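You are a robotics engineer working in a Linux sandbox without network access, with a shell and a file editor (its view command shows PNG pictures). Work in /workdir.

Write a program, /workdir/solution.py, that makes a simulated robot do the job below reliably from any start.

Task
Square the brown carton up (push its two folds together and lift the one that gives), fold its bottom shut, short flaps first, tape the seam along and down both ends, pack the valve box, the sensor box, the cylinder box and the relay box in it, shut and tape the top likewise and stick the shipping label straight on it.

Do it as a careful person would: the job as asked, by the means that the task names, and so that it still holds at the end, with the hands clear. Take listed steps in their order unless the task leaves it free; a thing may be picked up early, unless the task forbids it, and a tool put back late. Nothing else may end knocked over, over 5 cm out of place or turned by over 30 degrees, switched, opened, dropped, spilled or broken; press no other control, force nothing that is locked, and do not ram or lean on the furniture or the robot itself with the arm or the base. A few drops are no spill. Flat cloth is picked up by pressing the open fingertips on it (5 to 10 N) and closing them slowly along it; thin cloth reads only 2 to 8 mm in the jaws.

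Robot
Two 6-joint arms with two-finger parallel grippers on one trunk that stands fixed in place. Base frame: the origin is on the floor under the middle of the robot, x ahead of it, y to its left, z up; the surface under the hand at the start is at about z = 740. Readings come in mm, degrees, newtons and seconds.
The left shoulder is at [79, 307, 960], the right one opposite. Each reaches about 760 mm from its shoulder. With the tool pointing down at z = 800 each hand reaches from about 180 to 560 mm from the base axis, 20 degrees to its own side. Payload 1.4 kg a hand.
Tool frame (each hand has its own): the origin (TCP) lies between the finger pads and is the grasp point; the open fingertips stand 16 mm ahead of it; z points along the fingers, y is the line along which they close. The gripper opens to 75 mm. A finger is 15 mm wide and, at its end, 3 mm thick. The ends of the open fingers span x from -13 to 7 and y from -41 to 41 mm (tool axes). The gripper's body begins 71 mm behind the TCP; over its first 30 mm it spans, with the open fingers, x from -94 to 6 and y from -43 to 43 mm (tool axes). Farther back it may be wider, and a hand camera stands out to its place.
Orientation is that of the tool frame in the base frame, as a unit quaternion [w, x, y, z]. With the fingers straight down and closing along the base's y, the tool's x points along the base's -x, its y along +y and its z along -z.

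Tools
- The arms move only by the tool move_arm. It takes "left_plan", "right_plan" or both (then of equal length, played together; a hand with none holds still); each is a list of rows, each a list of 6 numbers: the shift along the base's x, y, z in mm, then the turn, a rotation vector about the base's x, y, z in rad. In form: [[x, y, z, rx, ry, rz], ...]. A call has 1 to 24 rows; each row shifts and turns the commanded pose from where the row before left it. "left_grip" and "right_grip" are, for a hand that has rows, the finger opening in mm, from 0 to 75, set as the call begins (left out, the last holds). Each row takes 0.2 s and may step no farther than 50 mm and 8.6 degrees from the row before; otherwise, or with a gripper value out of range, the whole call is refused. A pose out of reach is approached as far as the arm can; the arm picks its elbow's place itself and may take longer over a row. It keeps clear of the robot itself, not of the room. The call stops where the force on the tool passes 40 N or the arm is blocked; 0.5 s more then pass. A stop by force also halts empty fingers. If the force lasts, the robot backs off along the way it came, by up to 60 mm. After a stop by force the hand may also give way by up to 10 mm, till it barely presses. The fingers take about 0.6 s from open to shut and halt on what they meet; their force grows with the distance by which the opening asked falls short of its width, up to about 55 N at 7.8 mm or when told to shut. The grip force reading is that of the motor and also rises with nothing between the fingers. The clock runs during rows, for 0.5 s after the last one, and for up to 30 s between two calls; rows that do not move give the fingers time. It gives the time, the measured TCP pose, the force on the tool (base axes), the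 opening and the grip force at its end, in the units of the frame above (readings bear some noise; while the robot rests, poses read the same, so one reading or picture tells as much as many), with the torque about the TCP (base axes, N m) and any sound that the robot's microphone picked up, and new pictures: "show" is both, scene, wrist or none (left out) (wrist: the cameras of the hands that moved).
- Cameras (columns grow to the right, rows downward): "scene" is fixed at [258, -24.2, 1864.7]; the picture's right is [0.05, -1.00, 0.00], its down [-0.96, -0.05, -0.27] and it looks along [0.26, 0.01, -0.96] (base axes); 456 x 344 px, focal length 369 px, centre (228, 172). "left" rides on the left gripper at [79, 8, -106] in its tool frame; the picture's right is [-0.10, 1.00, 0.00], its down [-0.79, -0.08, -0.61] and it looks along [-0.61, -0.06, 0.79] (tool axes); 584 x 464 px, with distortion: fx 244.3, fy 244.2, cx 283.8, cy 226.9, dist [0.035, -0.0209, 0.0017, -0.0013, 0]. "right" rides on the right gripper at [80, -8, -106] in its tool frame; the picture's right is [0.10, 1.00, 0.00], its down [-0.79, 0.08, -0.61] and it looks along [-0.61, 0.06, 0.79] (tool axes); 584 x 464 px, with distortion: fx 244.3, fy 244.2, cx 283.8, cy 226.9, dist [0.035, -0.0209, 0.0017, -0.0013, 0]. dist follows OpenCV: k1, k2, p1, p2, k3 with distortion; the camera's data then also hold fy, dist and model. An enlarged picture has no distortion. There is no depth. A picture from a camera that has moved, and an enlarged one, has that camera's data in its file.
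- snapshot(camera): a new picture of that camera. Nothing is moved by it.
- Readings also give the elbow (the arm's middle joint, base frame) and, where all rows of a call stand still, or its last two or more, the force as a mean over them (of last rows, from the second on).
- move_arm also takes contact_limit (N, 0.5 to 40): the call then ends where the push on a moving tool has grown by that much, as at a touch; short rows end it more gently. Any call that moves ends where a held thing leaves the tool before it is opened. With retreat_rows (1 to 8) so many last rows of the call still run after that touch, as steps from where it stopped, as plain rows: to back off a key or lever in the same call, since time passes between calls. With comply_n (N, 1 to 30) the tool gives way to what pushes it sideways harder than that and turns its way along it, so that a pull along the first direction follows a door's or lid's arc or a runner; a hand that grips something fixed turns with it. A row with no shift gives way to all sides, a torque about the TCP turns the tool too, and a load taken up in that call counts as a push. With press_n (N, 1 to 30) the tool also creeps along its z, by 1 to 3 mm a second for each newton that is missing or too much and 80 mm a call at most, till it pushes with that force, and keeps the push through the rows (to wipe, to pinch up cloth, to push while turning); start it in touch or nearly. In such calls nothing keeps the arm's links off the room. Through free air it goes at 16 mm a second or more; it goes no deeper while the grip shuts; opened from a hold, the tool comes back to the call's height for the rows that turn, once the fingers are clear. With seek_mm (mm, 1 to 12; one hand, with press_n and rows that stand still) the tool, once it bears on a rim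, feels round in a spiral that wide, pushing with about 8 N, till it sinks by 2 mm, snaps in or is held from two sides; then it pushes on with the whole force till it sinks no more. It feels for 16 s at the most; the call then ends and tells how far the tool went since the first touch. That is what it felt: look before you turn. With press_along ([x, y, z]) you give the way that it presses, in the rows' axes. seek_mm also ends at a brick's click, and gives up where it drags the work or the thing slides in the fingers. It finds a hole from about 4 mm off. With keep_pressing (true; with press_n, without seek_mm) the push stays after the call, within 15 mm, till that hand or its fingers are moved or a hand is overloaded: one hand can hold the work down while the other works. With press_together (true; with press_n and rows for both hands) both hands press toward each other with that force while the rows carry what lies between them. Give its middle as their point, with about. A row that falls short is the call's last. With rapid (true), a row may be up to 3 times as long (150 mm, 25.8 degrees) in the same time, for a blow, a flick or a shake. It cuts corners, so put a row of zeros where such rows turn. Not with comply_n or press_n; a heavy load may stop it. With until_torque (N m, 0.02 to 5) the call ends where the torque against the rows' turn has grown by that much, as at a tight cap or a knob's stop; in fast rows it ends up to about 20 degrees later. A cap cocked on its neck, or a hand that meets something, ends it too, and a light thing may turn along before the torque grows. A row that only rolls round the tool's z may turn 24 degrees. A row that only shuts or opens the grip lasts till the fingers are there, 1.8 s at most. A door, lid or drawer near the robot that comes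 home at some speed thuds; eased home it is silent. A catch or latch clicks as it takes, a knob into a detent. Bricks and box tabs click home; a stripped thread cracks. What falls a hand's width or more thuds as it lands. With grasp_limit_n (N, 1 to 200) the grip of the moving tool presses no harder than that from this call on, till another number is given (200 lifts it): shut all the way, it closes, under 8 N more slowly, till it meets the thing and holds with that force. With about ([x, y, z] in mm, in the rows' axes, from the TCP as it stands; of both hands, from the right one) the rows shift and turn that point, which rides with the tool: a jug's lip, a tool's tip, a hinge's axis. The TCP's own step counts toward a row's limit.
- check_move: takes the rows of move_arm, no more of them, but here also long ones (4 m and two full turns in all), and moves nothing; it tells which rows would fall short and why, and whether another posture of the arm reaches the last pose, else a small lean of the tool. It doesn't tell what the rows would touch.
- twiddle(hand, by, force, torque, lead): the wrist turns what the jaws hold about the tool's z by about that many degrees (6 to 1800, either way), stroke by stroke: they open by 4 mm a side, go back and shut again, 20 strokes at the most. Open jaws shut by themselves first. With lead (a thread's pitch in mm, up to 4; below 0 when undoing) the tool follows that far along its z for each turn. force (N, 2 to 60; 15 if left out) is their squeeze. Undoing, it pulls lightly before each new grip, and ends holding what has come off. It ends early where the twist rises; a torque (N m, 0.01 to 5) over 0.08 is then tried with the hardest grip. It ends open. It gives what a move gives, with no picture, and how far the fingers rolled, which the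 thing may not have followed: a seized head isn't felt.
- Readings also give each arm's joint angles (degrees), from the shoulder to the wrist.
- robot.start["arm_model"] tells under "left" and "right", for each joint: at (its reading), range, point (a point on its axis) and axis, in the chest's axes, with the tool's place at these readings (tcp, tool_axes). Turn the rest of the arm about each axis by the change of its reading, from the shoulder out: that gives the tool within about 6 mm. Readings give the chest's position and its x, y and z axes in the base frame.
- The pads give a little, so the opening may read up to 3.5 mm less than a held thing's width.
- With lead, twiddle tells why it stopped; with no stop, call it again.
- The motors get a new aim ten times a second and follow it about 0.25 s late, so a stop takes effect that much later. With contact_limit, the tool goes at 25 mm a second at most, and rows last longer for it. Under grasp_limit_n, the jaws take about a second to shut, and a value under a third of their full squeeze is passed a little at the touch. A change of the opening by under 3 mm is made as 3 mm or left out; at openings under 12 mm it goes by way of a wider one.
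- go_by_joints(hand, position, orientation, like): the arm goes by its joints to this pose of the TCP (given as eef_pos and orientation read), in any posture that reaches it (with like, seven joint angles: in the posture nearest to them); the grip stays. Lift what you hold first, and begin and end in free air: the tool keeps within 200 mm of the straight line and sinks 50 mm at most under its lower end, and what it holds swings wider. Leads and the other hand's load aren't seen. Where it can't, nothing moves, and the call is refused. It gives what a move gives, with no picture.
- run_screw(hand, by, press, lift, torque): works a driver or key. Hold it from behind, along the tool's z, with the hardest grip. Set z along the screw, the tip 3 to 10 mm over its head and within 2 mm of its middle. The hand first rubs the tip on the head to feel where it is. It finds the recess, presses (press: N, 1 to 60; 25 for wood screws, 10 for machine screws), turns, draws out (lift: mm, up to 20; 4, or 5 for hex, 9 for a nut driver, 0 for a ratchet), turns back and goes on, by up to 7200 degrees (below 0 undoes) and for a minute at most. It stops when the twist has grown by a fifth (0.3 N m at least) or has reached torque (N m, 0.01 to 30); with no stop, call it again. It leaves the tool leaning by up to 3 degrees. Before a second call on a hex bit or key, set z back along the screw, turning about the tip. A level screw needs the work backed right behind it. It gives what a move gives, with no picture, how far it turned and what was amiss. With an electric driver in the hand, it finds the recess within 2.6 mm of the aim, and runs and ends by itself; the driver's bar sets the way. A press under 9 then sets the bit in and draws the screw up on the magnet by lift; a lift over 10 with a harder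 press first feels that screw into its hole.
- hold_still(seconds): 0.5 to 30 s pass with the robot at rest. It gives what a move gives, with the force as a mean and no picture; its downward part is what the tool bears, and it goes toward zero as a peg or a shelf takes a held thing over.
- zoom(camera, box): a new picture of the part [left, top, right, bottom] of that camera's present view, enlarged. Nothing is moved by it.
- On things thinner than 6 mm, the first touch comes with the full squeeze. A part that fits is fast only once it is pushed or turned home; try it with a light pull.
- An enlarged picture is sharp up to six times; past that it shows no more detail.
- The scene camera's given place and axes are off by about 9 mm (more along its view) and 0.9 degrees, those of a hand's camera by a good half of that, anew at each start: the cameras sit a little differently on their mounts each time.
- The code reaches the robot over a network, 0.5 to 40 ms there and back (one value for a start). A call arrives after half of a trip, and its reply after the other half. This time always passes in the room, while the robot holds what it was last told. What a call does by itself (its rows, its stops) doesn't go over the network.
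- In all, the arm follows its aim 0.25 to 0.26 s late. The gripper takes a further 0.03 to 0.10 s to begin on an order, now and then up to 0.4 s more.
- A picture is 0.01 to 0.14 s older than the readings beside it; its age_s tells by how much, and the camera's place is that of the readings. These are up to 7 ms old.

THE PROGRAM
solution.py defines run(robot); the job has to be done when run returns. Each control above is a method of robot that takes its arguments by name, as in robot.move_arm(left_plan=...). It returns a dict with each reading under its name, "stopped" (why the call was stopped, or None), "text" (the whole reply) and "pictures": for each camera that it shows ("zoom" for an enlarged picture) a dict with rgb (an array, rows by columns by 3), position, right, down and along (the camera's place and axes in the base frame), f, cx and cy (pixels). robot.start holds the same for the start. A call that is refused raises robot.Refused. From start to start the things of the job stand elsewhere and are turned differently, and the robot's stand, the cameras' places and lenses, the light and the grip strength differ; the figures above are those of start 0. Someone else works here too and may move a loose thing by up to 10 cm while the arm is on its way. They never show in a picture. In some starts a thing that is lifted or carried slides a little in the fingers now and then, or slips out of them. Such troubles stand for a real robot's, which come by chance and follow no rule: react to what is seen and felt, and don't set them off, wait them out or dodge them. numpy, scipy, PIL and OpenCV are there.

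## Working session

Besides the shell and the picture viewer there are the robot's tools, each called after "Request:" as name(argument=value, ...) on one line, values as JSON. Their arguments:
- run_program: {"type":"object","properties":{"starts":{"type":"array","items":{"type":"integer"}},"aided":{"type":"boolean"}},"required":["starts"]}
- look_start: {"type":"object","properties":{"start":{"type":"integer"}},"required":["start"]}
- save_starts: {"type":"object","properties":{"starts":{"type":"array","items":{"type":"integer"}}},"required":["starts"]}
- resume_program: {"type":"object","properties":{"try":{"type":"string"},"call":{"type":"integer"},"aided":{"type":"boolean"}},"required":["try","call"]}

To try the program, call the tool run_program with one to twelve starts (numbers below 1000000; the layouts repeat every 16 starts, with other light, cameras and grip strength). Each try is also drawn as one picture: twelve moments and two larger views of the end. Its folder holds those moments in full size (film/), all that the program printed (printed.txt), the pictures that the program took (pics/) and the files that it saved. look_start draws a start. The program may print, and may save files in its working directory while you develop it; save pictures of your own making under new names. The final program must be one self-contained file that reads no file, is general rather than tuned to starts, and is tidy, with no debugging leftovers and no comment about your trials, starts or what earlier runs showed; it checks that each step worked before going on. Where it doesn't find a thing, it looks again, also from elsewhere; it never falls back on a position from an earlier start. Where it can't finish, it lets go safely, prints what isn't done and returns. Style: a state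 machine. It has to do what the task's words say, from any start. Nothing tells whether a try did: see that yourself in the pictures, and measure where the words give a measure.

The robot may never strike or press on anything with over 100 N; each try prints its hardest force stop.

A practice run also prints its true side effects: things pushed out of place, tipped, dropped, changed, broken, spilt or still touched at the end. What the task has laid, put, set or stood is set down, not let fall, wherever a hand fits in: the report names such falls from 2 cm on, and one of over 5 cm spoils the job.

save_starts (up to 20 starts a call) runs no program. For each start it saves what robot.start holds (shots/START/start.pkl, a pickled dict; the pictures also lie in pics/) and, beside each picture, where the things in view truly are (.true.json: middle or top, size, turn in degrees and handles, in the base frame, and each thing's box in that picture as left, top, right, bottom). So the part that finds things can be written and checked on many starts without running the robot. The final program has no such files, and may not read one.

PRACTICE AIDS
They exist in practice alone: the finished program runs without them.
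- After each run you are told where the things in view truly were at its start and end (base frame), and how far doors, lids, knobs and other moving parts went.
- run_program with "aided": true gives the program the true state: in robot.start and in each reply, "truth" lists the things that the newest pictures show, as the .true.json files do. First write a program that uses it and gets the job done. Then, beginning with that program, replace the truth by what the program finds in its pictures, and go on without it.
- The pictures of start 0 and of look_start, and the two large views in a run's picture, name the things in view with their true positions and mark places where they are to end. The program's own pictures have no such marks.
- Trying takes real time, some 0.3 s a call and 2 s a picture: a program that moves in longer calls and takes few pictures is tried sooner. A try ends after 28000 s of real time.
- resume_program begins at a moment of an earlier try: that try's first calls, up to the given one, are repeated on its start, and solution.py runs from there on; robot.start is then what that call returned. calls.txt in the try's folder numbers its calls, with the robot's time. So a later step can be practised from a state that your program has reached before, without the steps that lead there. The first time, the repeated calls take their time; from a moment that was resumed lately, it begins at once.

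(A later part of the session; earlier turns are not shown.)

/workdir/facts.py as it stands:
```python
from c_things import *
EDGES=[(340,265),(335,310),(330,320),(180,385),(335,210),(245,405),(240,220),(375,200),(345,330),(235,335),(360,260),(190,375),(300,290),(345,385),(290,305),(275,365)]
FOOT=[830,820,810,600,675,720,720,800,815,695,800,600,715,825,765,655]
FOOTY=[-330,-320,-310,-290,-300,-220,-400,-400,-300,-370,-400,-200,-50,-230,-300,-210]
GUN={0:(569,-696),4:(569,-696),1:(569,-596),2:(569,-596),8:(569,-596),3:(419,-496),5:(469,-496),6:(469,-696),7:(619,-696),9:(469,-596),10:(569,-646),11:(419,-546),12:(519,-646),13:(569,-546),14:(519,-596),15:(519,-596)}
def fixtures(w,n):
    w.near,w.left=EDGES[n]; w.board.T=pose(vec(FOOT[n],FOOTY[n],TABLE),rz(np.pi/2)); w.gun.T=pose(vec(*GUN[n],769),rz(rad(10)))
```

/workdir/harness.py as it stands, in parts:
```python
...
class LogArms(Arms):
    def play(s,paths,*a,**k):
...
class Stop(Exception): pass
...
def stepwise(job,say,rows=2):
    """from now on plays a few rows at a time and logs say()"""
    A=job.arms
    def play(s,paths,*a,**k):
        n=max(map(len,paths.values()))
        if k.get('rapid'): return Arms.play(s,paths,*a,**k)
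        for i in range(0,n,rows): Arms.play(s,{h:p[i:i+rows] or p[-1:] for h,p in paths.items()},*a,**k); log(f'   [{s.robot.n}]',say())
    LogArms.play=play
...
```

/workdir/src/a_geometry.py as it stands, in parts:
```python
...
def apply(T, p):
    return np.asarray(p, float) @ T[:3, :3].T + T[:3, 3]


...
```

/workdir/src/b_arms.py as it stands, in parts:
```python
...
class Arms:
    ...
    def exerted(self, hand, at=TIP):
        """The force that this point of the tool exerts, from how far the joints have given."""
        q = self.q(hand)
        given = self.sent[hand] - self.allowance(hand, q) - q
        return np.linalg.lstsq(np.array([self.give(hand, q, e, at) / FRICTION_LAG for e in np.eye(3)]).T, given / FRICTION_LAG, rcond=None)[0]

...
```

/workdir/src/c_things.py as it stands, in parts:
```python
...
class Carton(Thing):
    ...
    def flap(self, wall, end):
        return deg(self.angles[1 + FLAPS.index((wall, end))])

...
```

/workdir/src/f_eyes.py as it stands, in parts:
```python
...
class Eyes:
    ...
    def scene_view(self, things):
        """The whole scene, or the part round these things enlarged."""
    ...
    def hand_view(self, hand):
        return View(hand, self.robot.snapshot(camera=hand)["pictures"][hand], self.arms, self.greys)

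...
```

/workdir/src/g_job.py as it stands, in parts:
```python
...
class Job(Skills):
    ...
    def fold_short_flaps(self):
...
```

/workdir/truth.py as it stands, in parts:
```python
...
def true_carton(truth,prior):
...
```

Request:
run_program(starts=[1,9,5], aided=true)

```text
start 1: the program ran to its end; ended at 138 s after 82 calls; force stops 0; side effects: none; picture: runs/057_start1/film.png
truly, at the start (base frame, mm): brown carton middle [520.0, -205.0, 742.0], turned -90.0 degrees; valve box middle [457.0, 202.0, 758.0], turned -145.0 degrees; brown carton inside top [475.0, -205.0, 818.0], turned -90.0 degrees; sensor box middle [409.0, 15.0, 754.0], turned -85.0 degrees; cylinder box middle [610.0, 170.0, 756.0], turned 90.0 degrees; relay box middle [574.0, -47.0, 757.0], turned 66.0 degrees; shipping label middle [665.0, 10.0, 815.0], turned -90.0 degrees; brown carton front bottom flap middle [431.0, -205.0, 742.0], turned to 0.0 degrees (shut 90.0, open 0.0); brown carton back bottom flap middle [431.0, -355.0, 751.0], turned to 0.0 degrees (shut 90.0, open 0.0); brown carton left bottom flap middle [435.0, -170.0, 748.0], turned to 0.0 degrees (shut 90.0, open 0.0); brown carton back wall middle [520.0, -355.0, 751.0], turned to 178.0 degrees (shut 90.0, open 0.0); brown carton left wall middle [520.0, -170.0, 748.0], turned to 2.0 degrees (shut 90.0, open 0.0); brown carton front top flap middle [609.0, -205.0, 742.0], turned to 0.0 degrees (shut 90.0, open 0.0); brown carton left top flap middle [605.0, -170.0, 748.0], turned to 0.0 degrees (shut 90.0, open 0.0); brown carton back top flap middle [609.0, -355.0, 751.0], turned to 0.0 degrees (shut 90.0, open 0.0)
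truly, at the end (base frame, mm): brown carton middle [367.0, -149.0, 866.0], turned -60.0 degrees; valve box middle [457.0, 202.0, 758.0], turned -145.0 degrees; brown carton inside top [433.0, -110.0, 911.0], turned -60.0 degrees; sensor box middle [398.0, 251.0, 754.0], turned 62.0 degrees; cylinder box middle [610.0, 170.0, 756.0], turned 90.0 degrees; relay box middle [395.0, 145.0, 757.0], turned 120.0 degrees; shipping label middle [665.0, 10.0, 815.0], turned -90.0 degrees; brown carton left wall middle [381.0, -21.0, 866.0], turned to 83.5 degrees (shut 90.0, open 0.0); brown carton left bottom flap middle [389.0, -38.0, 946.0], turned to 29.9 degrees (shut 90.0, open 0.0)
truly, parts that move: brown carton front bottom flap turns from 90 (shut) to 0 (open) degrees: 0 at the start, -11.1 to 1.1 on the way, -1.4 at the end; brown carton back bottom flap turns from 90 (shut) to 0 (open) degrees: 0 at the start, -10.8 to 1.4 on the way, 0.4 at the end; brown carton left bottom flap turns from 90 (shut) to 0 (open) degrees: 0 at the start, 0 to 61.1 on the way, 29.9 at the end; brown carton back wall turns from 90 (shut) to 0 (open) degrees: 178 at the start, 47 to 178 on the way, 96.5 at the end; brown carton left wall turns from 90 (shut) to 0 (open) degrees: 2 at the start, 2 to 133 on the way, 83.5 at the end; brown carton front top flap turns from 90 (shut) to 0 (open) degrees: 0 at the start, -0.1 to 0.1 on the way, -0.1 at the end; brown carton left top flap turns from 90 (shut) to 0 (open) degrees: 0 at the start, 0 to 1.3 on the way, 1.2 at the end; brown carton back top flap turns from 90 (shut) to 0 (open) degrees: 0 at the start, -0.2 to 0 on the way, -0.2 at the end
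make_room: the arm was stopped (stopped in row 3 (left hand): the held thing left the tool; the commanded pose is now the measured one)
fold_short_flaps: the short flaps did not fold

start 9: the program ran to its end; ended at 169 s after 109 calls; force stops 0; side effects: none; picture: runs/057_start9/film.png
truly, at the start (base frame, mm): brown carton middle [477.0, -153.0, 742.0], turned -82.0 degrees; valve box middle [434.0, 100.0, 758.0], turned -24.0 degrees; brown carton inside top [433.0, -159.0, 818.0], turned -82.0 degrees; sensor box middle [338.0, -15.0, 754.0], turned 172.0 degrees; cylinder box middle [312.0, 83.0, 756.0], turned 41.0 degrees; relay box middle [551.0, 118.0, 757.0], turned -96.0 degrees; shipping label middle [624.0, 10.0, 815.0], turned -102.0 degrees; brown carton front bottom flap middle [389.0, -165.0, 742.0], turned to 0.0 degrees (shut 90.0, open 0.0); brown carton left bottom flap middle [388.0, -130.0, 748.0], turned to 0.0 degrees (shut 90.0, open 0.0); brown carton back bottom flap middle [410.0, -314.0, 751.0], turned to 0.0 degrees (shut 90.0, open 0.0); brown carton left wall middle [472.0, -118.0, 748.0], turned to 2.0 degrees (shut 90.0, open 0.0); brown carton back wall middle [498.0, -302.0, 751.0], turned to 178.0 degrees (shut 90.0, open 0.0); brown carton front top flap middle [565.0, -141.0, 742.0], turned to 0.0 degrees (shut 90.0, open 0.0); brown carton left top flap middle [556.0, -107.0, 748.0], turned to 0.0 degrees (shut 90.0, open 0.0); brown carton back top flap middle [586.0, -289.0, 751.0], turned to 0.0 degrees (shut 90.0, open 0.0); label feeder middle [655.0, 3.0, 777.0], turned -102.0 degrees
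truly, at the end (base frame, mm): brown carton middle [389.0, -220.0, 866.0], turned -59.0 degrees; valve box middle [434.0, 142.0, 758.0], turned 0.0 degrees; brown carton inside top [455.0, -180.0, 911.0], turned -59.0 degrees; sensor box middle [281.0, 198.0, 754.0], turned 60.0 degrees; cylinder box middle [283.0, 111.0, 756.0], turned 29.0 degrees; relay box middle [551.0, 118.0, 757.0], turned -96.0 degrees; shipping label middle [624.0, 10.0, 815.0], turned -102.0 degrees; red tape gun middle [469.0, -596.0, 769.0], turned 10.0 degrees
truly, parts that move: brown carton front bottom flap turns from 90 (shut) to 0 (open) degrees: 0 at the start, -9.4 to 0.3 on the way, -1.4 at the end; brown carton left bottom flap turns from 90 (shut) to 0 (open) degrees: 0 at the start, 0 to 172 on the way, 90.6 at the end; brown carton back bottom flap turns from 90 (shut) to 0 (open) degrees: 0 at the start, -10.8 to 1.2 on the way, -0.2 at the end; brown carton left wall turns from 90 (shut) to 0 (open) degrees: 2 at the start, 2 to 135 on the way, 87.4 at the end; brown carton back wall turns from 90 (shut) to 0 (open) degrees: 178 at the start, 45 to 178 on the way, 92.6 at the end; brown carton front top flap turns from 90 (shut) to 0 (open) degrees: 0 at the start, -0.4 to 0.9 on the way, 0.1 at the end; brown carton left top flap turns from 90 (shut) to 0 (open) degrees: 0 at the start, 0 to 1.5 on the way, 1.3 at the end; brown carton back top flap turns from 90 (shut) to 0 (open) degrees: 0 at the start, -0.3 to 1.3 on the way, 1.1 at the end
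fold_short_flaps: the short flaps did not fold
crease: the right flap was not pinched flat

start 5: the program ran to its end; ended at 388 s after 221 calls; force stops 0; side effects: none; picture: runs/057_start5/film.png
truly, at the start (base frame, mm): brown carton middle [420.0, -105.0, 742.0], turned -90.0 degrees; valve box middle [462.0, 112.0, 758.0], turned 30.0 degrees; brown carton inside top [375.0, -105.0, 818.0], turned -90.0 degrees; sensor box middle [295.0, 196.0, 754.0], turned 174.0 degrees; cylinder box middle [303.0, 260.0, 756.0], turned 0.0 degrees; relay box middle [389.0, 335.0, 757.0], turned -121.0 degrees; shipping label middle [565.0, 110.0, 815.0], turned -90.0 degrees; brown carton left bottom flap middle [335.0, -70.0, 748.0], turned to 0.0 degrees (shut 90.0, open 0.0); brown carton front bottom flap middle [331.0, -105.0, 742.0], turned to 0.0 degrees (shut 90.0, open 0.0); brown carton left wall middle [420.0, -70.0, 748.0], turned to 2.0 degrees (shut 90.0, open 0.0); brown carton back bottom flap middle [331.0, -255.0, 751.0], turned to 0.0 degrees (shut 90.0, open 0.0); brown carton left top flap middle [505.0, -70.0, 748.0], turned to 0.0 degrees (shut 90.0, open 0.0); brown carton front top flap middle [509.0, -105.0, 742.0], turned to 0.0 degrees (shut 90.0, open 0.0); brown carton back wall middle [420.0, -255.0, 751.0], turned to 178.0 degrees (shut 90.0, open 0.0); label feeder middle [596.0, 110.0, 777.0], turned -90.0 degrees; brown carton back top flap middle [509.0, -255.0, 751.0], turned to 0.0 degrees (shut 90.0, open 0.0)
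truly, at the end (base frame, mm): brown carton middle [506.0, -142.0, 792.0], turned -71.0 degrees; valve box middle [483.0, -154.0, 765.0], turned 111.0 degrees; brown carton inside top [434.0, -167.0, 748.0], turned -71.0 degrees; sensor box middle [297.0, 200.0, 754.0], turned 176.0 degrees; cylinder box middle [440.0, -189.0, 763.0], turned -71.0 degrees; relay box middle [389.0, 335.0, 757.0], turned -121.0 degrees; shipping label middle [565.0, 110.0, 815.0], turned -90.0 degrees; red tape gun middle [466.0, -498.0, 769.0], turned 27.0 degrees
truly, parts that move: brown carton left bottom flap turns from 90 (shut) to 0 (open) degrees: 0 at the start, 0 to 172 on the way, 90 at the end; brown carton front bottom flap turns from 90 (shut) to 0 (open) degrees: 0 at the start, -10.7 to 90.4 on the way, 90.3 at the end; brown carton left wall turns from 90 (shut) to 0 (open) degrees: 2 at the start, 2 to 132.9 on the way, 87.4 at the end; brown carton back bottom flap turns from 90 (shut) to 0 (open) degrees: 0 at the start, -6.5 to 90.5 on the way, 90.2 at the end; brown carton left top flap turns from 90 (shut) to 0 (open) degrees: 0 at the start, 0 to 0.3 on the way, 0.2 at the end; brown carton front top flap turns from 90 (shut) to 0 (open) degrees: 0 at the start, -0.7 to 2.5 on the way, -0.7 at the end; brown carton back wall turns from 90 (shut) to 0 (open) degrees: 178 at the start, 47.1 to 178 on the way, 92.6 at the end; brown carton back top flap turns from 90 (shut) to 0 (open) degrees: 0 at the start, 0 to 1.9 on the way, 0.8 at the end
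fold_short_flaps: the short flaps did not fold
pack: the sensor box does not go down
```

```bash
cd /workdir; ./lg 057_start5 28 150 | grep -v -e settle -e ' park ' | cut -c1-230
```

```text
 [29] stand t66 L lag[1 2 2] F[1 -1 0] g44.5 
 [30] grip t67 L lag[-1 4 -7] F[0 1 -1] g2.7 | (472,-159,820) y89 roll91 sq86 bb-6
 [32] stand t73 L lag[-4 3 -5] F[0 0 0] g2.6 | (434,-126,867) y120 roll180 sq83 
 [33] grip t74 L lag[-4 4 -5] F[-1 1 0] g33.6 | (434,-127,866) y120 roll180 sq83 
 [34] stand t75 L lag[-2 5 6] F[-1 2 2] g33.6 
 search carton 0.67 (432,-130,867) y120 roll180 sq86 lb2
 [36] look cpu0.5 carton (433,-131,867) y119 roll180 sq83 err [-1.2 -2.3 0.6] [0.4 0 -0.1] 390/391;
== [36] stand t78 wall94 pics12
== [36] fold_short_flaps t78 wall94 pics12
 [37] approach t82 L lag[3 1 4] F[-1 2 3] g0.0 R lag[0 -1 -1] F[0 0 1] g0.0 | (434,-127,866) y120 roll180 sq83 
 [40] look lr cpu0.4 carton (434,-130,867) y120 roll-180 sq83 ft2 err [-0.1 -3.3 0.3] [-0.1 0.1 0] 533/550;
 [42] fold_short_flaps t87 L lag[-4 -9 -35] F[5 -7 -17] g0.0 R lag[-33 37 -20] F[2 7 -13] g0.0 | (444,-122,866) y120 roll-180 sq82 lb63 rb6 fb-11 ft2
 [43] fold_short_flaps t89 L lag[-2 -2 -1] F[1 -1 -2] g0.0 R lag[-1 5 2] F[0 1 -1] g0.0 | (432,-116,866) y119 roll-180 sq85 lb31 ft2
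!! fold_short_flaps: the short flaps did not fold
 [44] back_off t90 L lag[-2 0 -4] F[0 0 -1] g0.0 | (432,-116,866) y119 roll-180 sq85 lb31
 [45] back_off t91 R lag[1 2 1] F[0 1 -1] g0.0 | (432,-116,866) y119 roll180 sq85 lb31 ft2
 search carton 0.54 (432,-118,867) y125 roll180 sq83 ft2
 [47] look cpu0.5 carton (431,-119,867) y119 roll-180 sq85 err [-0.6 -2.9 0.8] [-0.1 0 0.3] 352/389; tape gun (470,-500,769) y10 err [1.3 -4.4 0] [0 0 0.3] 144/148; valve box (462,111,758) y37 err [0.4 -1.2 0] [0.1 0 6.8] 46/46; c
== [47] fold_short_flaps t94 wall113 pics16
 [48] approach t97 L lag[0 -3 3] F[2 -3 -2] g0.0 R lag[1 -1 -2] F[1 0 0] g0.0 | (432,-116,866) y119 roll180 sq85 lb31
 [51] look lr cpu0.3 carton (432,-119,867) y119 roll-180 sq85 fb-2 err [-0.6 -3.4 0.3] [-0.2 0.1 0] 503/558;
 [53] fold_short_flaps t102 L lag[4 -6 9] F[-1 1 -3] g0.0 R lag[-4 3 -5] F[1 0 -7] g0.0 | (428,-101,866) y118 roll-180 sq88 lb118 rb115
 [54] fold_short_flaps t104 L lag[-2 2 -2] F[0 0 0] g0.0 R lag[0 2 0] F[0 1 -1] g0.0 | (428,-101,866) y118 roll-180 sq87 lb59 rb58
== [54] crease t104 wall126 pics19
 [55] approach t107 L lag[0 -1 -1] F[0 0 1] g0.0 R lag[0 0 1] F[0 0 0] g65.9 
 [57] look r cpu0.3 carton (428,-105,867) y118 roll-180 sq87 lb66 rb63 fb-2 err [-0.1 -4.1 0.6] [0 0 0] 392/411;
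 [59] crease t110 R lag[-1 5 -10] F[0 1 -5] g66.1 | (427,-101,866) y118 roll-180 sq88 lb122 rb58
 [60] grip t112 R lag[0 2 -9] F[0 1 -4] g6.1 | (435,-102,867) y120 roll180 sq87 lb172 rb57
 [61] grip t113 R lag[0 2 -8] F[0 1 -4] g59.5 | (431,-99,866) y119 roll180 sq87 lb129 rb57
 [62] crease t115 R lag[-1 1 -2] F[0 0 -1] g59.5 | (431,-98,866) y119 roll-180 sq87 lb113 rb57
== [62] crease t115 wall138 pics21
 [63] approach t117 R lag[0 0 -3] F[0 0 -2] g65.6 
 [65] look r cpu0.3 carton (431,-102,867) y119 roll-180 sq87 lb89 rb62 fb-2 err [0.1 -4.3 0.4] [0 0 -0.2] 380/407;
 [67] crease t120 R lag[3 -3 -10] F[1 0 -4] g65.8 | (431,-98,866) y119 roll180 sq88 lb93 rb127
 [68] grip t121 R lag[2 -1 -9] F[1 0 -3] g6.1 | (425,-97,866) y122 roll180 sq88 lb93 rb172
 [69] crease t122 R lag[4 -19 -10] F[1 -3 -4] g6.1 | (423,-105,872) y123 roll179 sq88 lb93 rb172 ft2
 [70] grip t124 R lag[2 -7 -5] F[0 -1 -1] g59.8 | (427,-121,866) y125 roll180 sq88 lb92 rb134
 [71] crease t125 R lag[0 0 2] F[0 0 1] g59.8 | (428,-128,866) y125 roll-180 sq88 lb92 rb95
== [71] crease t125 wall153 pics23
== [71] fold_long_flaps t125 wall153 pics23
 [72] approach t129 L lag[1 -5 8] F[1 -2 -1] g0.0 R lag[1 0 -1] F[-1 -2 3] g0.0 | (428,-128,866) y125 roll180 sq88 lb92 rb95
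 [75] look lr cpu0.4 carton (428,-131,867) y126 roll-180 sq87 lb88 rb92 err [0.6 -3.5 0.4] [-0.1 0 0.1] 450/458;
 [77] fold_long_flaps t135 L lag[3 0 3] F[0 1 -7] g0.0 R lag[2 2 3] F[1 1 -10] g0.0 | (427,-127,866) y126 roll180 sq88 lb92 rb95 fb90 bb90
 [78] fold_long_flaps t137 L lag[-2 3 -8] F[0 1 0] g0.0 R lag[-1 1 1] F[1 2 -3] g0.0 | (428,-127,866) y126 roll180 sq87 lb92 rb95 fb46 bb47
== [78] fetch_gun t137 wall167 pics26
 [79] approach t140 L lag[-2 1 -2] F[0 1 -3] g0.0 R lag[0 -1 -2] F[0 0 -1] g56.0 | (428,-128,866) y126 roll-180 sq87 lb88 rb95 fb46 bb47
 [81] look r cpu0.2 tape gun (470,-500,769) y10 err [0.7 -4.3 0.2] [0 -0.2 0.4] 210/227;
 [83] take t143 R lag[2 -2 -1] F[1 0 -1] g56.0 | (428,-128,866) y126 roll180 sq87 lb88 rb95 fb46 bb50
 [84] grip t144 R lag[-2 3 -1] F[0 1 -1] g21.8 
 [85] take t146 R lag[-3 -1 1] F[-1 -1 0] g21.8 roller goal[-350 43 -104] true[-349 44 -107] | (428,-127,866) y126 roll180 sq87 lb88 rb95 fb46 bb47
== [85] tape t146 wall176 pics28
 [86] approach t149 L lag[-2 -1 -1] F[0 -1 -1] g59.8 | (428,-127,866) y126 roll180 sq87 lb92 rb95 fb46 bb47
 [88] look l cpu0.3 carton (428,-131,867) y126 roll-180 sq87 lb88 rb91 fb45 bb46 err [0.6 -3.6 0.6] [-0.1 -0.1 0] 464/488;
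 [89] tape t150 L lag[5 -7 14] F[0 0 -4] g60.2 | (428,-127,866) y126 roll-180 sq87 lb92 rb95 fb67 bb67
 [90] tape t152 L lag[9 -10 9] F[2 -2 -17] g29.4 | (428,-127,866) y126 roll-180 sq87 lb92 rb95 fb90 bb90
 [92] tape t162 R lag[0 -2 4] F[-1 -1 1] g21.8 roller goal[-151 0 -58] true[-147 1 -64] 
 [95] look lr cpu0.4 carton (428,-131,866) y126 roll180 sq88 lb88 rb90 fb91 bb90 err [0 -3.3 0.1] [0 -0.2 0] 404/414; tape gun (550,-302,991) y120 err [-0.7 -3.6 0.6] [0.5 -0.1 0] 135/168;
 [97] !move_arm: heard: rip, rip, rip
 [98] !move_arm: heard: rip
 [98] tape t170 R lag[-3 10 2] F[1 1 -8] g21.8 roller goal[-14 0 12] true[-26 2 12] 
 [99] tape t172 L lag[-1 0 2] F[0 0 1] g30.1 
 [100] tape t175 L lag[-1 -3 0] F[0 -1 1] g30.1 | (428,-127,866) y126 roll180 sq87 lb92 rb95 fb90 bb90
 [101] !move_arm: heard: rip
 [101] tape t178 R lag[0 0 3] F[-1 0 -6] g21.8 roller goal[0 0 12] true[0 -4 13] | (428,-127,866) y126 roll-180 sq87 lb92 rb95 fb90 bb90
 [103] look r cpu0.3 carton (429,-132,867) y126 roll180 sq88 lb88 rb90 fb90 bb90 err [0.6 -4.2 0.7] [0 0 0.1] 262/267; tape gun (381,-60,1054) y-54 err [-0.2 -4.8 -0.5] [0.7 0.5 -0.1] 182/198;
 [104] !move_arm: heard: rip, rip
 [104] tape t181 R lag[-1 1 1] F[-1 0 -7] g21.8 roller goal[92 0 13] true[87 -2 13] 
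 [105] approach t184 L lag[-2 -1 -2] F[1 -2 -1] g30.1 | (428,-127,866) y126 roll180 sq87 lb92 rb95 fb90 bb90
 [107] look l cpu0.3 carton (429,-133,867) y126 roll180 sq87 lb88 rb89 fb87 bb87 err [0.9 -5.2 0.6] [-0.2 -0.1 0.1] 389/400; tape gun (326,10,1054) y-55 err [-1.5 -4.9 1.5] [0.4 0.7 -0.7] 135/154;
 [109] tape t187 L lag[0 -4 8] F[-1 0 -17] g30.1 
 [110] !move_arm: heard: rip, rip
 [110] tape t191 R lag[-1 5 -1] F[2 -3 0] g21.8 roller goal[126 0 -66] true[124 -3 -67] | (429,-128,866) y127 roll-180 sq87 lb92 rb95 fb90 bb90
 [111] tape t194 R lag[-8 -16 -18] F[1 -3 -3] g21.8 roller goal[129 0 -82] true[145 -19 -65] | (429,-128,866) y127 roll180 sq87 lb92 rb95 fb90 bb90
 [112] tape t196 R lag[-1 -5 -3] F[-1 0 1] g21.8 roller goal[176 0 -55] true[180 -9 -56] | (429,-128,866) y127 roll-180 sq87 lb92 rb95 fb90 bb90
 [113] tape t197 L lag[0 1 5] F[-1 1 0] g30.1 | (428,-128,866) y127 roll180 sq87 lb92 rb95 fb90 bb90
== [113] put_gun_down t197 wall273 pics37
 [114] set_down t200 L lag[-1 -1 1] F[0 0 0] g30.1 | (428,-128,866) y127 roll-180 sq87 lb92 rb95 fb90 bb90
 [115] !move_arm: heard: snap
 [117] set_down t214 R lag[4 1 1] F[1 0 -1] g21.8 roller goal[-389 54 -105] true[-391 61 -99] | (428,-128,866) y127 roll180 sq87 lb88 rb95 fb90 bb87
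 [118] set_down t216 R lag[4 1 1] F[1 0 -5] g21.8 roller goal[-389 54 -152] true[-391 60 -142] 
 [119] let_go t217 R lag[2 2 -1] F[0 0 0] g41.8 
 [120] set_down t218 R lag[1 2 2] F[0 0 0] g41.8 
== [120] check_tape t218 wall301 pics37
 search carton 0.80 (432,-130,867) y126 roll180 sq87 lb88 rb89 fb87 bb87
 [122] look cpu0.5 carton (429,-132,867) y127 roll-180 sq87 lb88 rb88 fb86 bb86 err ? 330/330;
== [122] turn_over t221 wall305 pics38
 [123] approach t224 L lag[-3 -4 3] F[-7 3 5] g50.1 R lag[-1 2 -2] F[3 1 0] g0.0 | (428,-128,866) y127 roll180 sq87 lb92 rb95 fb90 bb90
 [126] look lr cpu0.4 carton (428,-131,867) y127 roll-180 sq88 lb87 rb87 fb89 bb87 err [0 -2.9 0.6] [-0.1 0.1 -0.1] 448/452;
 [128] turn_over t227 L lag[0 4 -5] F[5 -5 -1] g50.1 R lag[3 -1 3] F[-5 6 0] g0.0 | (431,-126,866) y129 roll-180 sq87 lb92 rb95 fb90 bb90
 [129] turn_over t231 L lag[1 1 3] F[0 1 1] g50.1 R lag[-1 -1 1] F[-1 0 0] g0.0 | (426,-129,818) y122 roll-90 sq87 lb91 rb93 fb90 bb90
 [132] look lr cpu0.4 carton (426,-132,818) y121 roll-90 sq87 lb87 rb85 fb89 bb85 err [0.9 -3.3 0] [-0.1 -0.1 -0.2] 390/399;
== [132] turn_over t231 wall324 pics44
 [133] approach t234 L lag[-1 -5 3] F[-5 2 3] g50.1 R lag[3 -1 1] F[1 0 0] g0.0 
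 [136] look lr cpu0.4 carton (426,-133,819) y122 roll-90 sq88 lb86 rb84 fb90 bb90 err [0.6 -4.1 0.2] [-0.3 -0.1 0] 392/397;
 [138] turn_over t237 L lag[-3 4 -7] F[4 -7 -1] g50.1 R lag[2 -1 0] F[-4 6 0] g0.0 | (427,-131,818) y121 roll-90 sq87 lb91 rb93 fb90 bb90
 [139] turn_over t241 L lag[1 1 4] F[0 1 1] g50.1 R lag[-5 0 -2] F[-1 0 0] g0.0 | (435,-170,792) y109 roll0 sq87 lb90 rb92 fb90 bb90
 refuted feeder 18/40
 search feeder 0.34 None
 [142] look lr cpu0.8 carton (435,-173,792) y109 roll0 sq87 lb86 rb82 fb88 bb88 err [0.2 -2.8 0] [-0.1 0 -0.2] 338/343;
== [142] turn_over t241 wall343 pics50
== [142] pack t241 wall343 pics50
 [143] approach t246 L lag[-3 -2 -1] F[0 -1 1] g75.0 R lag[2 0 -2] F[0 0 0] g0.0 | (435,-170,792) y109 roll0 sq87 lb90 rb82 fb90 bb90
 [145] look l cpu0.3 valve box (463,110,758) y30 err [0.6 -1.6 -0.4] [0 -0.1 -0.4] 44/49;
 [147] take t248 L lag[3 -3 0] F[-1 0 2] g75.0 
 [148] grip t250 L lag[4 -1 4] F[-1 0 2] g48.0 
 [149] take t252 L lag[0 -1 3] F[-1 0 2] g45.0 
```

```bash
cd /workdir && ./lg 057_start1 | grep -A9 'fold_short_flaps t.*wall' | grep -v -e settle -e ' park ' | cut -c1-200; ./lg 057_start9 | grep -A60 'fold_short_flaps t.*wall' | grep -v -e settle -e ' park ' -e back_off | cut -c1-200; ./lg 057_start5 | grep ' square t' | cut -c1-200
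```

```text
== [71] fold_short_flaps t122 wall143 pics19
 [72] approach t125 L lag[1 0 2] F[1 0 -1] g0.0 R lag[0 0 -2] F[0 0 -1] g0.0 | (435,-123,866) y120 roll180 sq81 
 [75] look lr cpu0.4 carton (436,-124,867) y119 roll-180 sq81 rb3 bt-2 err [1 -0.4 0.8] [0 0.1 -0.7] 547/586;
 [77] fold_short_flaps t131 L lag[2 -11 -34] F[6 -8 -17] g0.0 R lag[-34 39 -20] F[1 7 -12] g0.0 | (445,-119,866) y120 roll-180 sq82 lb61 rb7 fb-11 bt-2
 [78] fold_short_flaps t132 L lag[1 -1 0] F[0 -1 0] g0.0 R lag[-2 4 3] F[-1 1 1] g0.0 | (436,-116,871) y121 roll180 sq84 lb31 bt-2
!! fold_short_flaps: the short flaps did not fold
 [79] back_off t134 L lag[1 -1 -2] F[0 0 -1] g0.0 | (436,-115,870) y121 roll180 sq84 lb30 bt-2
 [80] back_off t135 R lag[0 1 1] F[0 0 0] g0.0 | (437,-118,866) y120 roll-180 sq84 lb30 bt-2
--
== [82] fold_short_flaps t138 wall162 pics23
== [82] end t138 wall162 pics23
== [68] fold_short_flaps t112 wall136 pics18
 [69] approach t116 L lag[0 0 1] F[-1 1 1] g0.0 R lag[-1 0 0] F[0 0 0] g0.0 | (434,-121,866) y120 roll-180 sq84 
 [72] look lr cpu0.4 carton (432,-125,867) y120 roll-180 sq84 err [-1.8 -3.9 0.5] [0.1 0.1 -0.2] 470/529;
 [74] fold_short_flaps t121 L lag[-5 -13 -33] F[5 -8 -17] g0.0 R lag[-37 37 -15] F[0 7 -10] g0.0 | (449,-113,866) y120 roll-180 sq84 lb66 rb7 fb-9
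 [75] fold_short_flaps t123 L lag[1 -1 3] F[0 0 0] g0.0 R lag[1 3 2] F[0 0 1] g0.0 | (433,-114,877) y121 roll-179 sq84 lb37
!! fold_short_flaps: the short flaps did not fold
 search carton 0.63 (432,-106,867) y120 roll180 sq84 
 [79] look cpu0.5 carton (425,-110,867) y119 roll-180 sq84 err [-2.8 -3.9 0.9] [-0.1 -0.2 -0.5] 354/388; tape gun (468,-602,769) y10 err [-0.9 -6 0] [0 0 0.3] 183/183; valve box (430,136,758) y-175 er
== [79] fold_short_flaps t128 wall155 pics22
 [80] approach t132 L lag[-1 -2 4] F[1 -1 -1] g0.0 R lag[0 2 -5] F[1 1 -1] g0.0 | (428,-106,866) y120 roll180 sq84 lb37
 [83] look lr cpu0.4 carton (426,-110,867) y120 roll180 sq84 lb2 fb-2 err [-1.9 -4 1] [-0.1 0 -0.3] 459/516;
 [85] fold_short_flaps t137 L lag[7 -9 8] F[0 0 -4] g0.0 R lag[-15 13 -15] F[1 3 -10] g0.0 | (419,-72,866) y119 roll-180 sq87 lb110
 [86] fold_short_flaps t139 L lag[0 1 -4] F[1 -1 -1] g0.0 R lag[1 -1 2] F[0 -1 1] g0.0 | (405,-59,866) y117 roll180 sq87 lb56
== [86] crease t139 wall168 pics25
 [87] approach t142 L lag[-2 -1 -1] F[0 0 0] g0.0 R lag[-1 2 -1] F[0 0 0] g65.8 | (400,-11,866) y111 roll-180 sq86 lb55
 refuted carton 41/365 valve box 28/84 relay box 7/40
 search carton 0.35 (408,-22,867) y120 roll180 sq88 lb68 rb68 fb-2
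 search valve box 0.34 None
 search relay box 0.34 None
 [89] look r cpu1.3 carton (397,-13,867) y111 roll180 sq86 lb66 rb68 err [-2.9 -2.7 0.6] [0.2 0 0] 291/345;
 [90] approach t144 R lag[-1 1 -3] F[0 1 -1] g65.8 | (400,-11,866) y111 roll180 sq86 lb55
 [92] look r cpu0.3 carton (396,-15,867) y111 roll-180 sq86 lb65 rb67 lt2 err [-3.3 -4.9 0.7] [0.3 0.2 0] 240/294;
 [94] crease t148 R lag[-2 4 -7] F[0 1 -2] g66.0 | (397,-11,866) y110 roll180 sq88 lb127 rb67
 [95] grip t149 R lag[-2 3 -6] F[0 1 -2] g6.9 | (403,-17,866) y110 roll180 sq89 lb172 rb67
 [96] grip t150 R lag[-1 3 -6] F[0 1 -2] g60.3 | (401,-12,866) y109 roll180 sq87 lb132 rb67
 [97] crease t152 R lag[0 2 1] F[0 0 1] g60.3 | (400,-11,866) y109 roll-180 sq87 lb107
== [97] crease t152 wall185 pics29
 [98] approach t154 R lag[-1 0 -1] F[0 0 0] g66.2 | (406,-27,877) y108 roll180 sq87 lb102 lt2
 [100] look r cpu0.3 carton (404,-29,867) y108 roll-180 sq86 lb92 rb67 bb-5 rt5 err [-1.7 -2.1 -9.9] [-5.3 -1.3 0.2] 274/406;
 [102] crease t157 R lag[1 0 -1] F[0 0 0] g66.2 | (418,-62,890) y105 roll179 sq87 lb99
 [103] grip t158 R lag[1 0 0] F[0 0 0] g0.0 | (416,-50,884) y105 roll180 sq87 lb99
 [104] crease t161 R lag[1 0 -1] F[0 0 0] g0.0 | (424,-155,881) y128 roll180 sq87 lb97
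 [105] grip t162 R lag[1 -1 -1] F[0 0 -1] g60.3 | (457,-183,866) y121 roll-180 sq87 lb91
 [106] crease t164 R lag[0 2 -1] F[0 0 0] g60.3 
!! crease: the right flap was not pinched flat
 search carton 0.56 (456,-190,867) y125 roll180 sq86 lb92 rb67 bb-5 rt5
 [109] look cpu0.5 carton (452,-188,867) y122 roll180 sq88 lb91 rb65 bb-4 rt4 err ? 284/336; tape gun (469,-602,769) y10 err [-0.4 -6.1 0] [0 0 0.4] 183/183; valve box (431,143,758) y-174 err [-2.8 0.
== [109] crease t168 wall206 pics32
== [109] end t168 wall206 pics32
== [9] square t27 wall35 pics5
 [19] square t43 L lag[9 -1 10] F[0 -3 1] g0.0 R lag[4 -7 2] F[0 1 1] g0.0 | (419,-124,822) y87 roll90 sq97 
 [22] square t56 L lag[-1 -2 0] F[0 -1 -1] g0.0 R lag[-1 1 2] F[0 0 0] g0.0 | (475,-107,800) y91 roll90 sq131 
== [24] square t58 wall73 pics9
```

```bash
cd /workdir && cat > solution.py <<'EOF'
import sys; sys.path.insert(0,'/workdir')
from harness import *
def first(job):
    A=job.arms; F=inv(job.carton.lid()); n=[0]
    def say():
        n[0]+=1
        if n[0]%2==0: job.eyes.scene_view([job.carton]); job.eyes.hand_view('right'); job.eyes.hand_view('left')
        c=true_carton({**A.robot.ever,**A.robot.truth},job.carton)
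        return f"{apply(F,c.p).round()} y{deg(c.yaw):.0f} sq{c.squareness:.0f} "+' '.join(f'{w[0]}{c.flap(w,-1):.0f}' for w in HINGE)+''.join(f" {h[0]} tip{apply(F,A.tip(h)).round()} F{(F[:3,:3]@A.exerted(h)).round()}" for h in SIDE)+f" {job.chosen}"
    stepwise(job,say); job.fold_short_flaps(); raise Stop
def run(robot): play(robot,resume=('057_start5',36),first=first)
EOF
```

```text
(no output)
```

Request:
resume_program(try="057_start5", call=36, aided=true)

```text
start 5: the program ran to its end; ended at 94 s after 35 calls; force stops 0; side effects: none; picture: runs/058_start5/film.png
truly, at the start (base frame, mm): brown carton middle [420.0, -105.0, 742.0], turned -90.0 degrees; valve box middle [462.0, 112.0, 758.0], turned 30.0 degrees; brown carton inside top [375.0, -105.0, 818.0], turned -90.0 degrees; sensor box middle [295.0, 196.0, 754.0], turned 174.0 degrees; cylinder box middle [303.0, 260.0, 756.0], turned 0.0 degrees; relay box middle [389.0, 335.0, 757.0], turned -121.0 degrees; shipping label middle [565.0, 110.0, 815.0], turned -90.0 degrees; brown carton left bottom flap middle [335.0, -70.0, 748.0], turned to 0.0 degrees (shut 90.0, open 0.0); brown carton front bottom flap middle [331.0, -105.0, 742.0], turned to 0.0 degrees (shut 90.0, open 0.0); brown carton left wall middle [420.0, -70.0, 748.0], turned to 2.0 degrees (shut 90.0, open 0.0); brown carton back bottom flap middle [331.0, -255.0, 751.0], turned to 0.0 degrees (shut 90.0, open 0.0); brown carton left top flap middle [505.0, -70.0, 748.0], turned to 0.0 degrees (shut 90.0, open 0.0); brown carton front top flap middle [509.0, -105.0, 742.0], turned to 0.0 degrees (shut 90.0, open 0.0); brown carton back wall middle [420.0, -255.0, 751.0], turned to 178.0 degrees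 (shut 90.0, open 0.0); label feeder middle [596.0, 110.0, 777.0], turned -90.0 degrees; brown carton back top flap middle [509.0, -255.0, 751.0], turned to 0.0 degrees (shut 90.0, open 0.0)
truly, at the end (base frame, mm): brown carton middle [361.0, -149.0, 869.0], turned -61.0 degrees; valve box middle [462.0, 112.0, 758.0], turned 30.0 degrees; brown carton inside top [428.0, -111.0, 914.0], turned -61.0 degrees; sensor box middle [295.0, 196.0, 754.0], turned 174.0 degrees; cylinder box middle [303.0, 260.0, 756.0], turned 0.0 degrees; relay box middle [389.0, 335.0, 757.0], turned -121.0 degrees; shipping label middle [565.0, 110.0, 815.0], turned -90.0 degrees; brown carton right bottom flap middle [483.0, -213.0, 957.0], turned to 2.1 degrees (shut 90.0, open 0.0); brown carton left bottom flap middle [386.0, -37.0, 945.0], turned to 34.7 degrees (shut 90.0, open 0.0); brown carton right wall middle [485.0, -216.0, 872.0], turned to 85.2 degrees (shut 90.0, open 0.0); brown carton left wall middle [378.0, -19.0, 866.0], turned to 85.2 degrees (shut 90.0, open 0.0); brown carton front bottom flap middle [359.0, -147.0, 958.0], turned to -1.5 degrees (shut 90.0, open 0.0); brown carton back bottom flap middle [500.0, -84.0, 958.0], turned to 0.1 degrees (shut 90.0, open 0.0); brown carton back wall middle [502.0, -86.0, 869.0], turned to 94.8 degrees (shut 90.0, open 0.0); brown carton right top flap middle [486.0, -218.0, 787.0], turned to 0.0 degrees (shut 90.0, open 0.0); brown carton left top flap middle [379.0, -22.0, 781.0], turned to 0.3 degrees (shut 90.0, open 0.0)
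truly, parts that move: brown carton left bottom flap turns from 90 (shut) to 0 (open) degrees: 0 at the start, 0 to 66.7 on the way, 34.7 at the end; brown carton front bottom flap turns from 90 (shut) to 0 (open) degrees: 0 at the start, -9.5 to 0.2 on the way, -1.5 at the end; brown carton left wall turns from 90 (shut) to 0 (open) degrees: 2 at the start, 2 to 132.9 on the way, 85.2 at the end; brown carton back bottom flap turns from 90 (shut) to 0 (open) degrees: 0 at the start, -6.5 to 1.5 on the way, 0.1 at the end; brown carton left top flap turns from 90 (shut) to 0 (open) degrees: 0 at the start, 0 to 0.3 on the way, 0.3 at the end; brown carton front top flap turns from 90 (shut) to 0 (open) degrees: 0 at the start, 0 to 1.5 on the way, 1.5 at the end; brown carton back wall turns from 90 (shut) to 0 (open) degrees: 178 at the start, 47.1 to 178 on the way, 94.8 at the end; brown carton back top flap turns from 90 (shut) to 0 (open) degrees: 0 at the start, 0 to 0.1 on the way, 0.1 at the end
CRASH
```

```bash
cd /workdir && ./lg 058_start5 | cut -c1-200 | head -20; cat recview.py; python3 recview.py 058_start5 3 18 3 0.6
```

```text
== [36] fold_short_flaps t78 wall0 pics0
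 [40] look lr cpu0.4 carton (434,-130,867) y120 roll-180 sq83 ft2 err [-0.3 -3.4 0.2] [-0.1 0 -0.1] 525/542;
 [41] [3 -2 -53] y120 sq83 l0 r0 f0 b2 l tip[147 -2 29] F[1 0 1] r tip[-143 0 34] F[0 0 0] [10, 45, 15]
 [42] [3 -2 -53] y120 sq83 l0 r0 f0 b2 l tip[131 -3 42] F[-2 0 -2] r tip[-133 1 32] F[1 0 -1] [55, 180, 37, 0.5]
 [46] [3 -2 -53] y120 sq83 l0 r0 f0 b2 l tip[118 -3 47] F[-2 0 -2] r tip[-121 1 39] F[1 0 -1] [55, 180, 37, 0.5]
 [47] [1 -2 -53] y120 sq83 l10 r6 f0 b2 l tip[105 -2 46] F[-4 0 -3] r tip[-112 1 38] F[4 0 -2] [55, 180, 37, 0.5]
 [51] [1 -4 -53] y120 sq83 l23 r12 f0 b1 l tip[92 -1 43] F[-6 0 -5] r tip[-107 -1 36] F[6 -1 -3] [55, 180, 37, 0.5]
 [52] [2 -6 -53] y120 sq81 l40 r14 f-4 b0 l tip[80 -1 35] F[-6 0 -7] r tip[-104 -2 29] F[7 -1 -5] [55, 180, 37, 0.5]
 [56] [3 -8 -53] y120 sq81 l47 r12 f-6 b0 l tip[76 -2 30] F[-8 -1 -9] r tip[-107 -3 18] F[8 -1 -7] [55, 180, 37, 0.5]
 [57] [3 -10 -53] y120 sq81 l54 r7 f-9 b0 l tip[73 -3 24] F[-9 -1 -12] r tip[-110 -6 9] F[8 -2 -7] [55, 180, 37, 0.5]
 [61] [3 -11 -53] y120 sq83 l62 r4 f-8 b0 l tip[69 -6 18] F[-8 -1 -14] r tip[-112 -9 -1] F[7 -3 -10] [55, 180, 37, 0.5]
 [62] [3 -12 -53] y120 sq84 l66 r7 f-10 b0 l tip[68 -7 15] F[-8 -1 -17] r tip[-113 -12 -1] F[5 -5 -13] [55, 180, 37, 0.5]
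 [66] [4 -10 -53] y119 sq85 l66 r4 f-5 b0 l tip[69 -7 18] F[-7 0 -8] r tip[-111 -8 1] F[8 -1 -3] [55, 180, 37, 0.5]
 [67] [15 -6 -45] y118 sq87 l67 r3 f-2 b0 l tip[84 -5 22] F[-4 0 -3] r tip[-96 -1 20] F[4 0 1] [55, 180, 37, 0.5]
 [71] [12 -5 -50] y119 sq85 l35 r2 f-2 b0 l tip[99 -3 43] F[-2 0 -2] r tip[-105 1 40] F[1 0 0] [55, 180, 37, 0.5]
Traceback (most recent call last):
 File "/workdir/harness.py", line 105, in play
 if first: first(job)
 ~~~~~^^^^^
 File "solution.py", line 10, in first
"""recview.py try first last [cols scale]: montage of the recorded pictures"""
import sys,glob,pickle,cv2,numpy as np
def records(f):
    with open(glob.glob(f'/workdir/runs/{f}*/rec.pkl')[0],'rb') as h:
        while True:
            try: yield pickle.load(h)
            except Exception: return
def sheet(ims,cols,s=1.,name='/workdir/v/a.png'):
    W,H=int(584*s),int(450*s); ims=[cv2.resize(i,(W,H),interpolation=cv2.INTER_AREA) for i in ims]; ims+=[ims[0]*0]*(-len(ims)%cols)
    cv2.imwrite(name,np.vstack([np.hstack(ims[i:i+cols]) for i in range(0,len(ims),cols)]))
if __name__=='__main__':
    a=sys.argv; ims=[]
    for k,n,d in records(a[1]):
        if k=='pic' and int(a[2])<=n<=int(a[3]):
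            im=cv2.imdecode(np.frombuffer(d['pic']['rgb'],np.uint8),1)[...,::-1].copy(); cv2.putText(im,f'{n} {d["args"].get("camera","")}',(5,25),0,.9,(0,255,255),2); ims.append(im)
    sheet(ims,int(a[4]) if len(a)>4 else 4,float(a[5]) if len(a)>5 else .7)Traceback (most recent call last):
  File "/workdir/recview.py", line 16, in <module>
    sheet(ims,int(a[4]) if len(a)>4 else 4,float(a[5]) if len(a)>5 else .7)
    ~~~~~^^^^^^^^^^^^^^^^^^^^^^^^^^^^^^^^^^^^^^^^^^^^^^^^^^^^^^^^^^^^^^^^^^
  File "/workdir/recview.py", line 9, in sheet
    W,H=int(584*s),int(450*s); ims=[cv2.resize(i,(W,H),interpolation=cv2.INTER_AREA) for i in ims]; ims+=[ims[0]*0]*(-len(ims)%cols)
                                                                                                          ~~~^^^
IndexError: list index out of range
```

```bash
cd /workdir && python3 recview.py 058_start5 48 55 3 0.9
```

```text
(no output)
```

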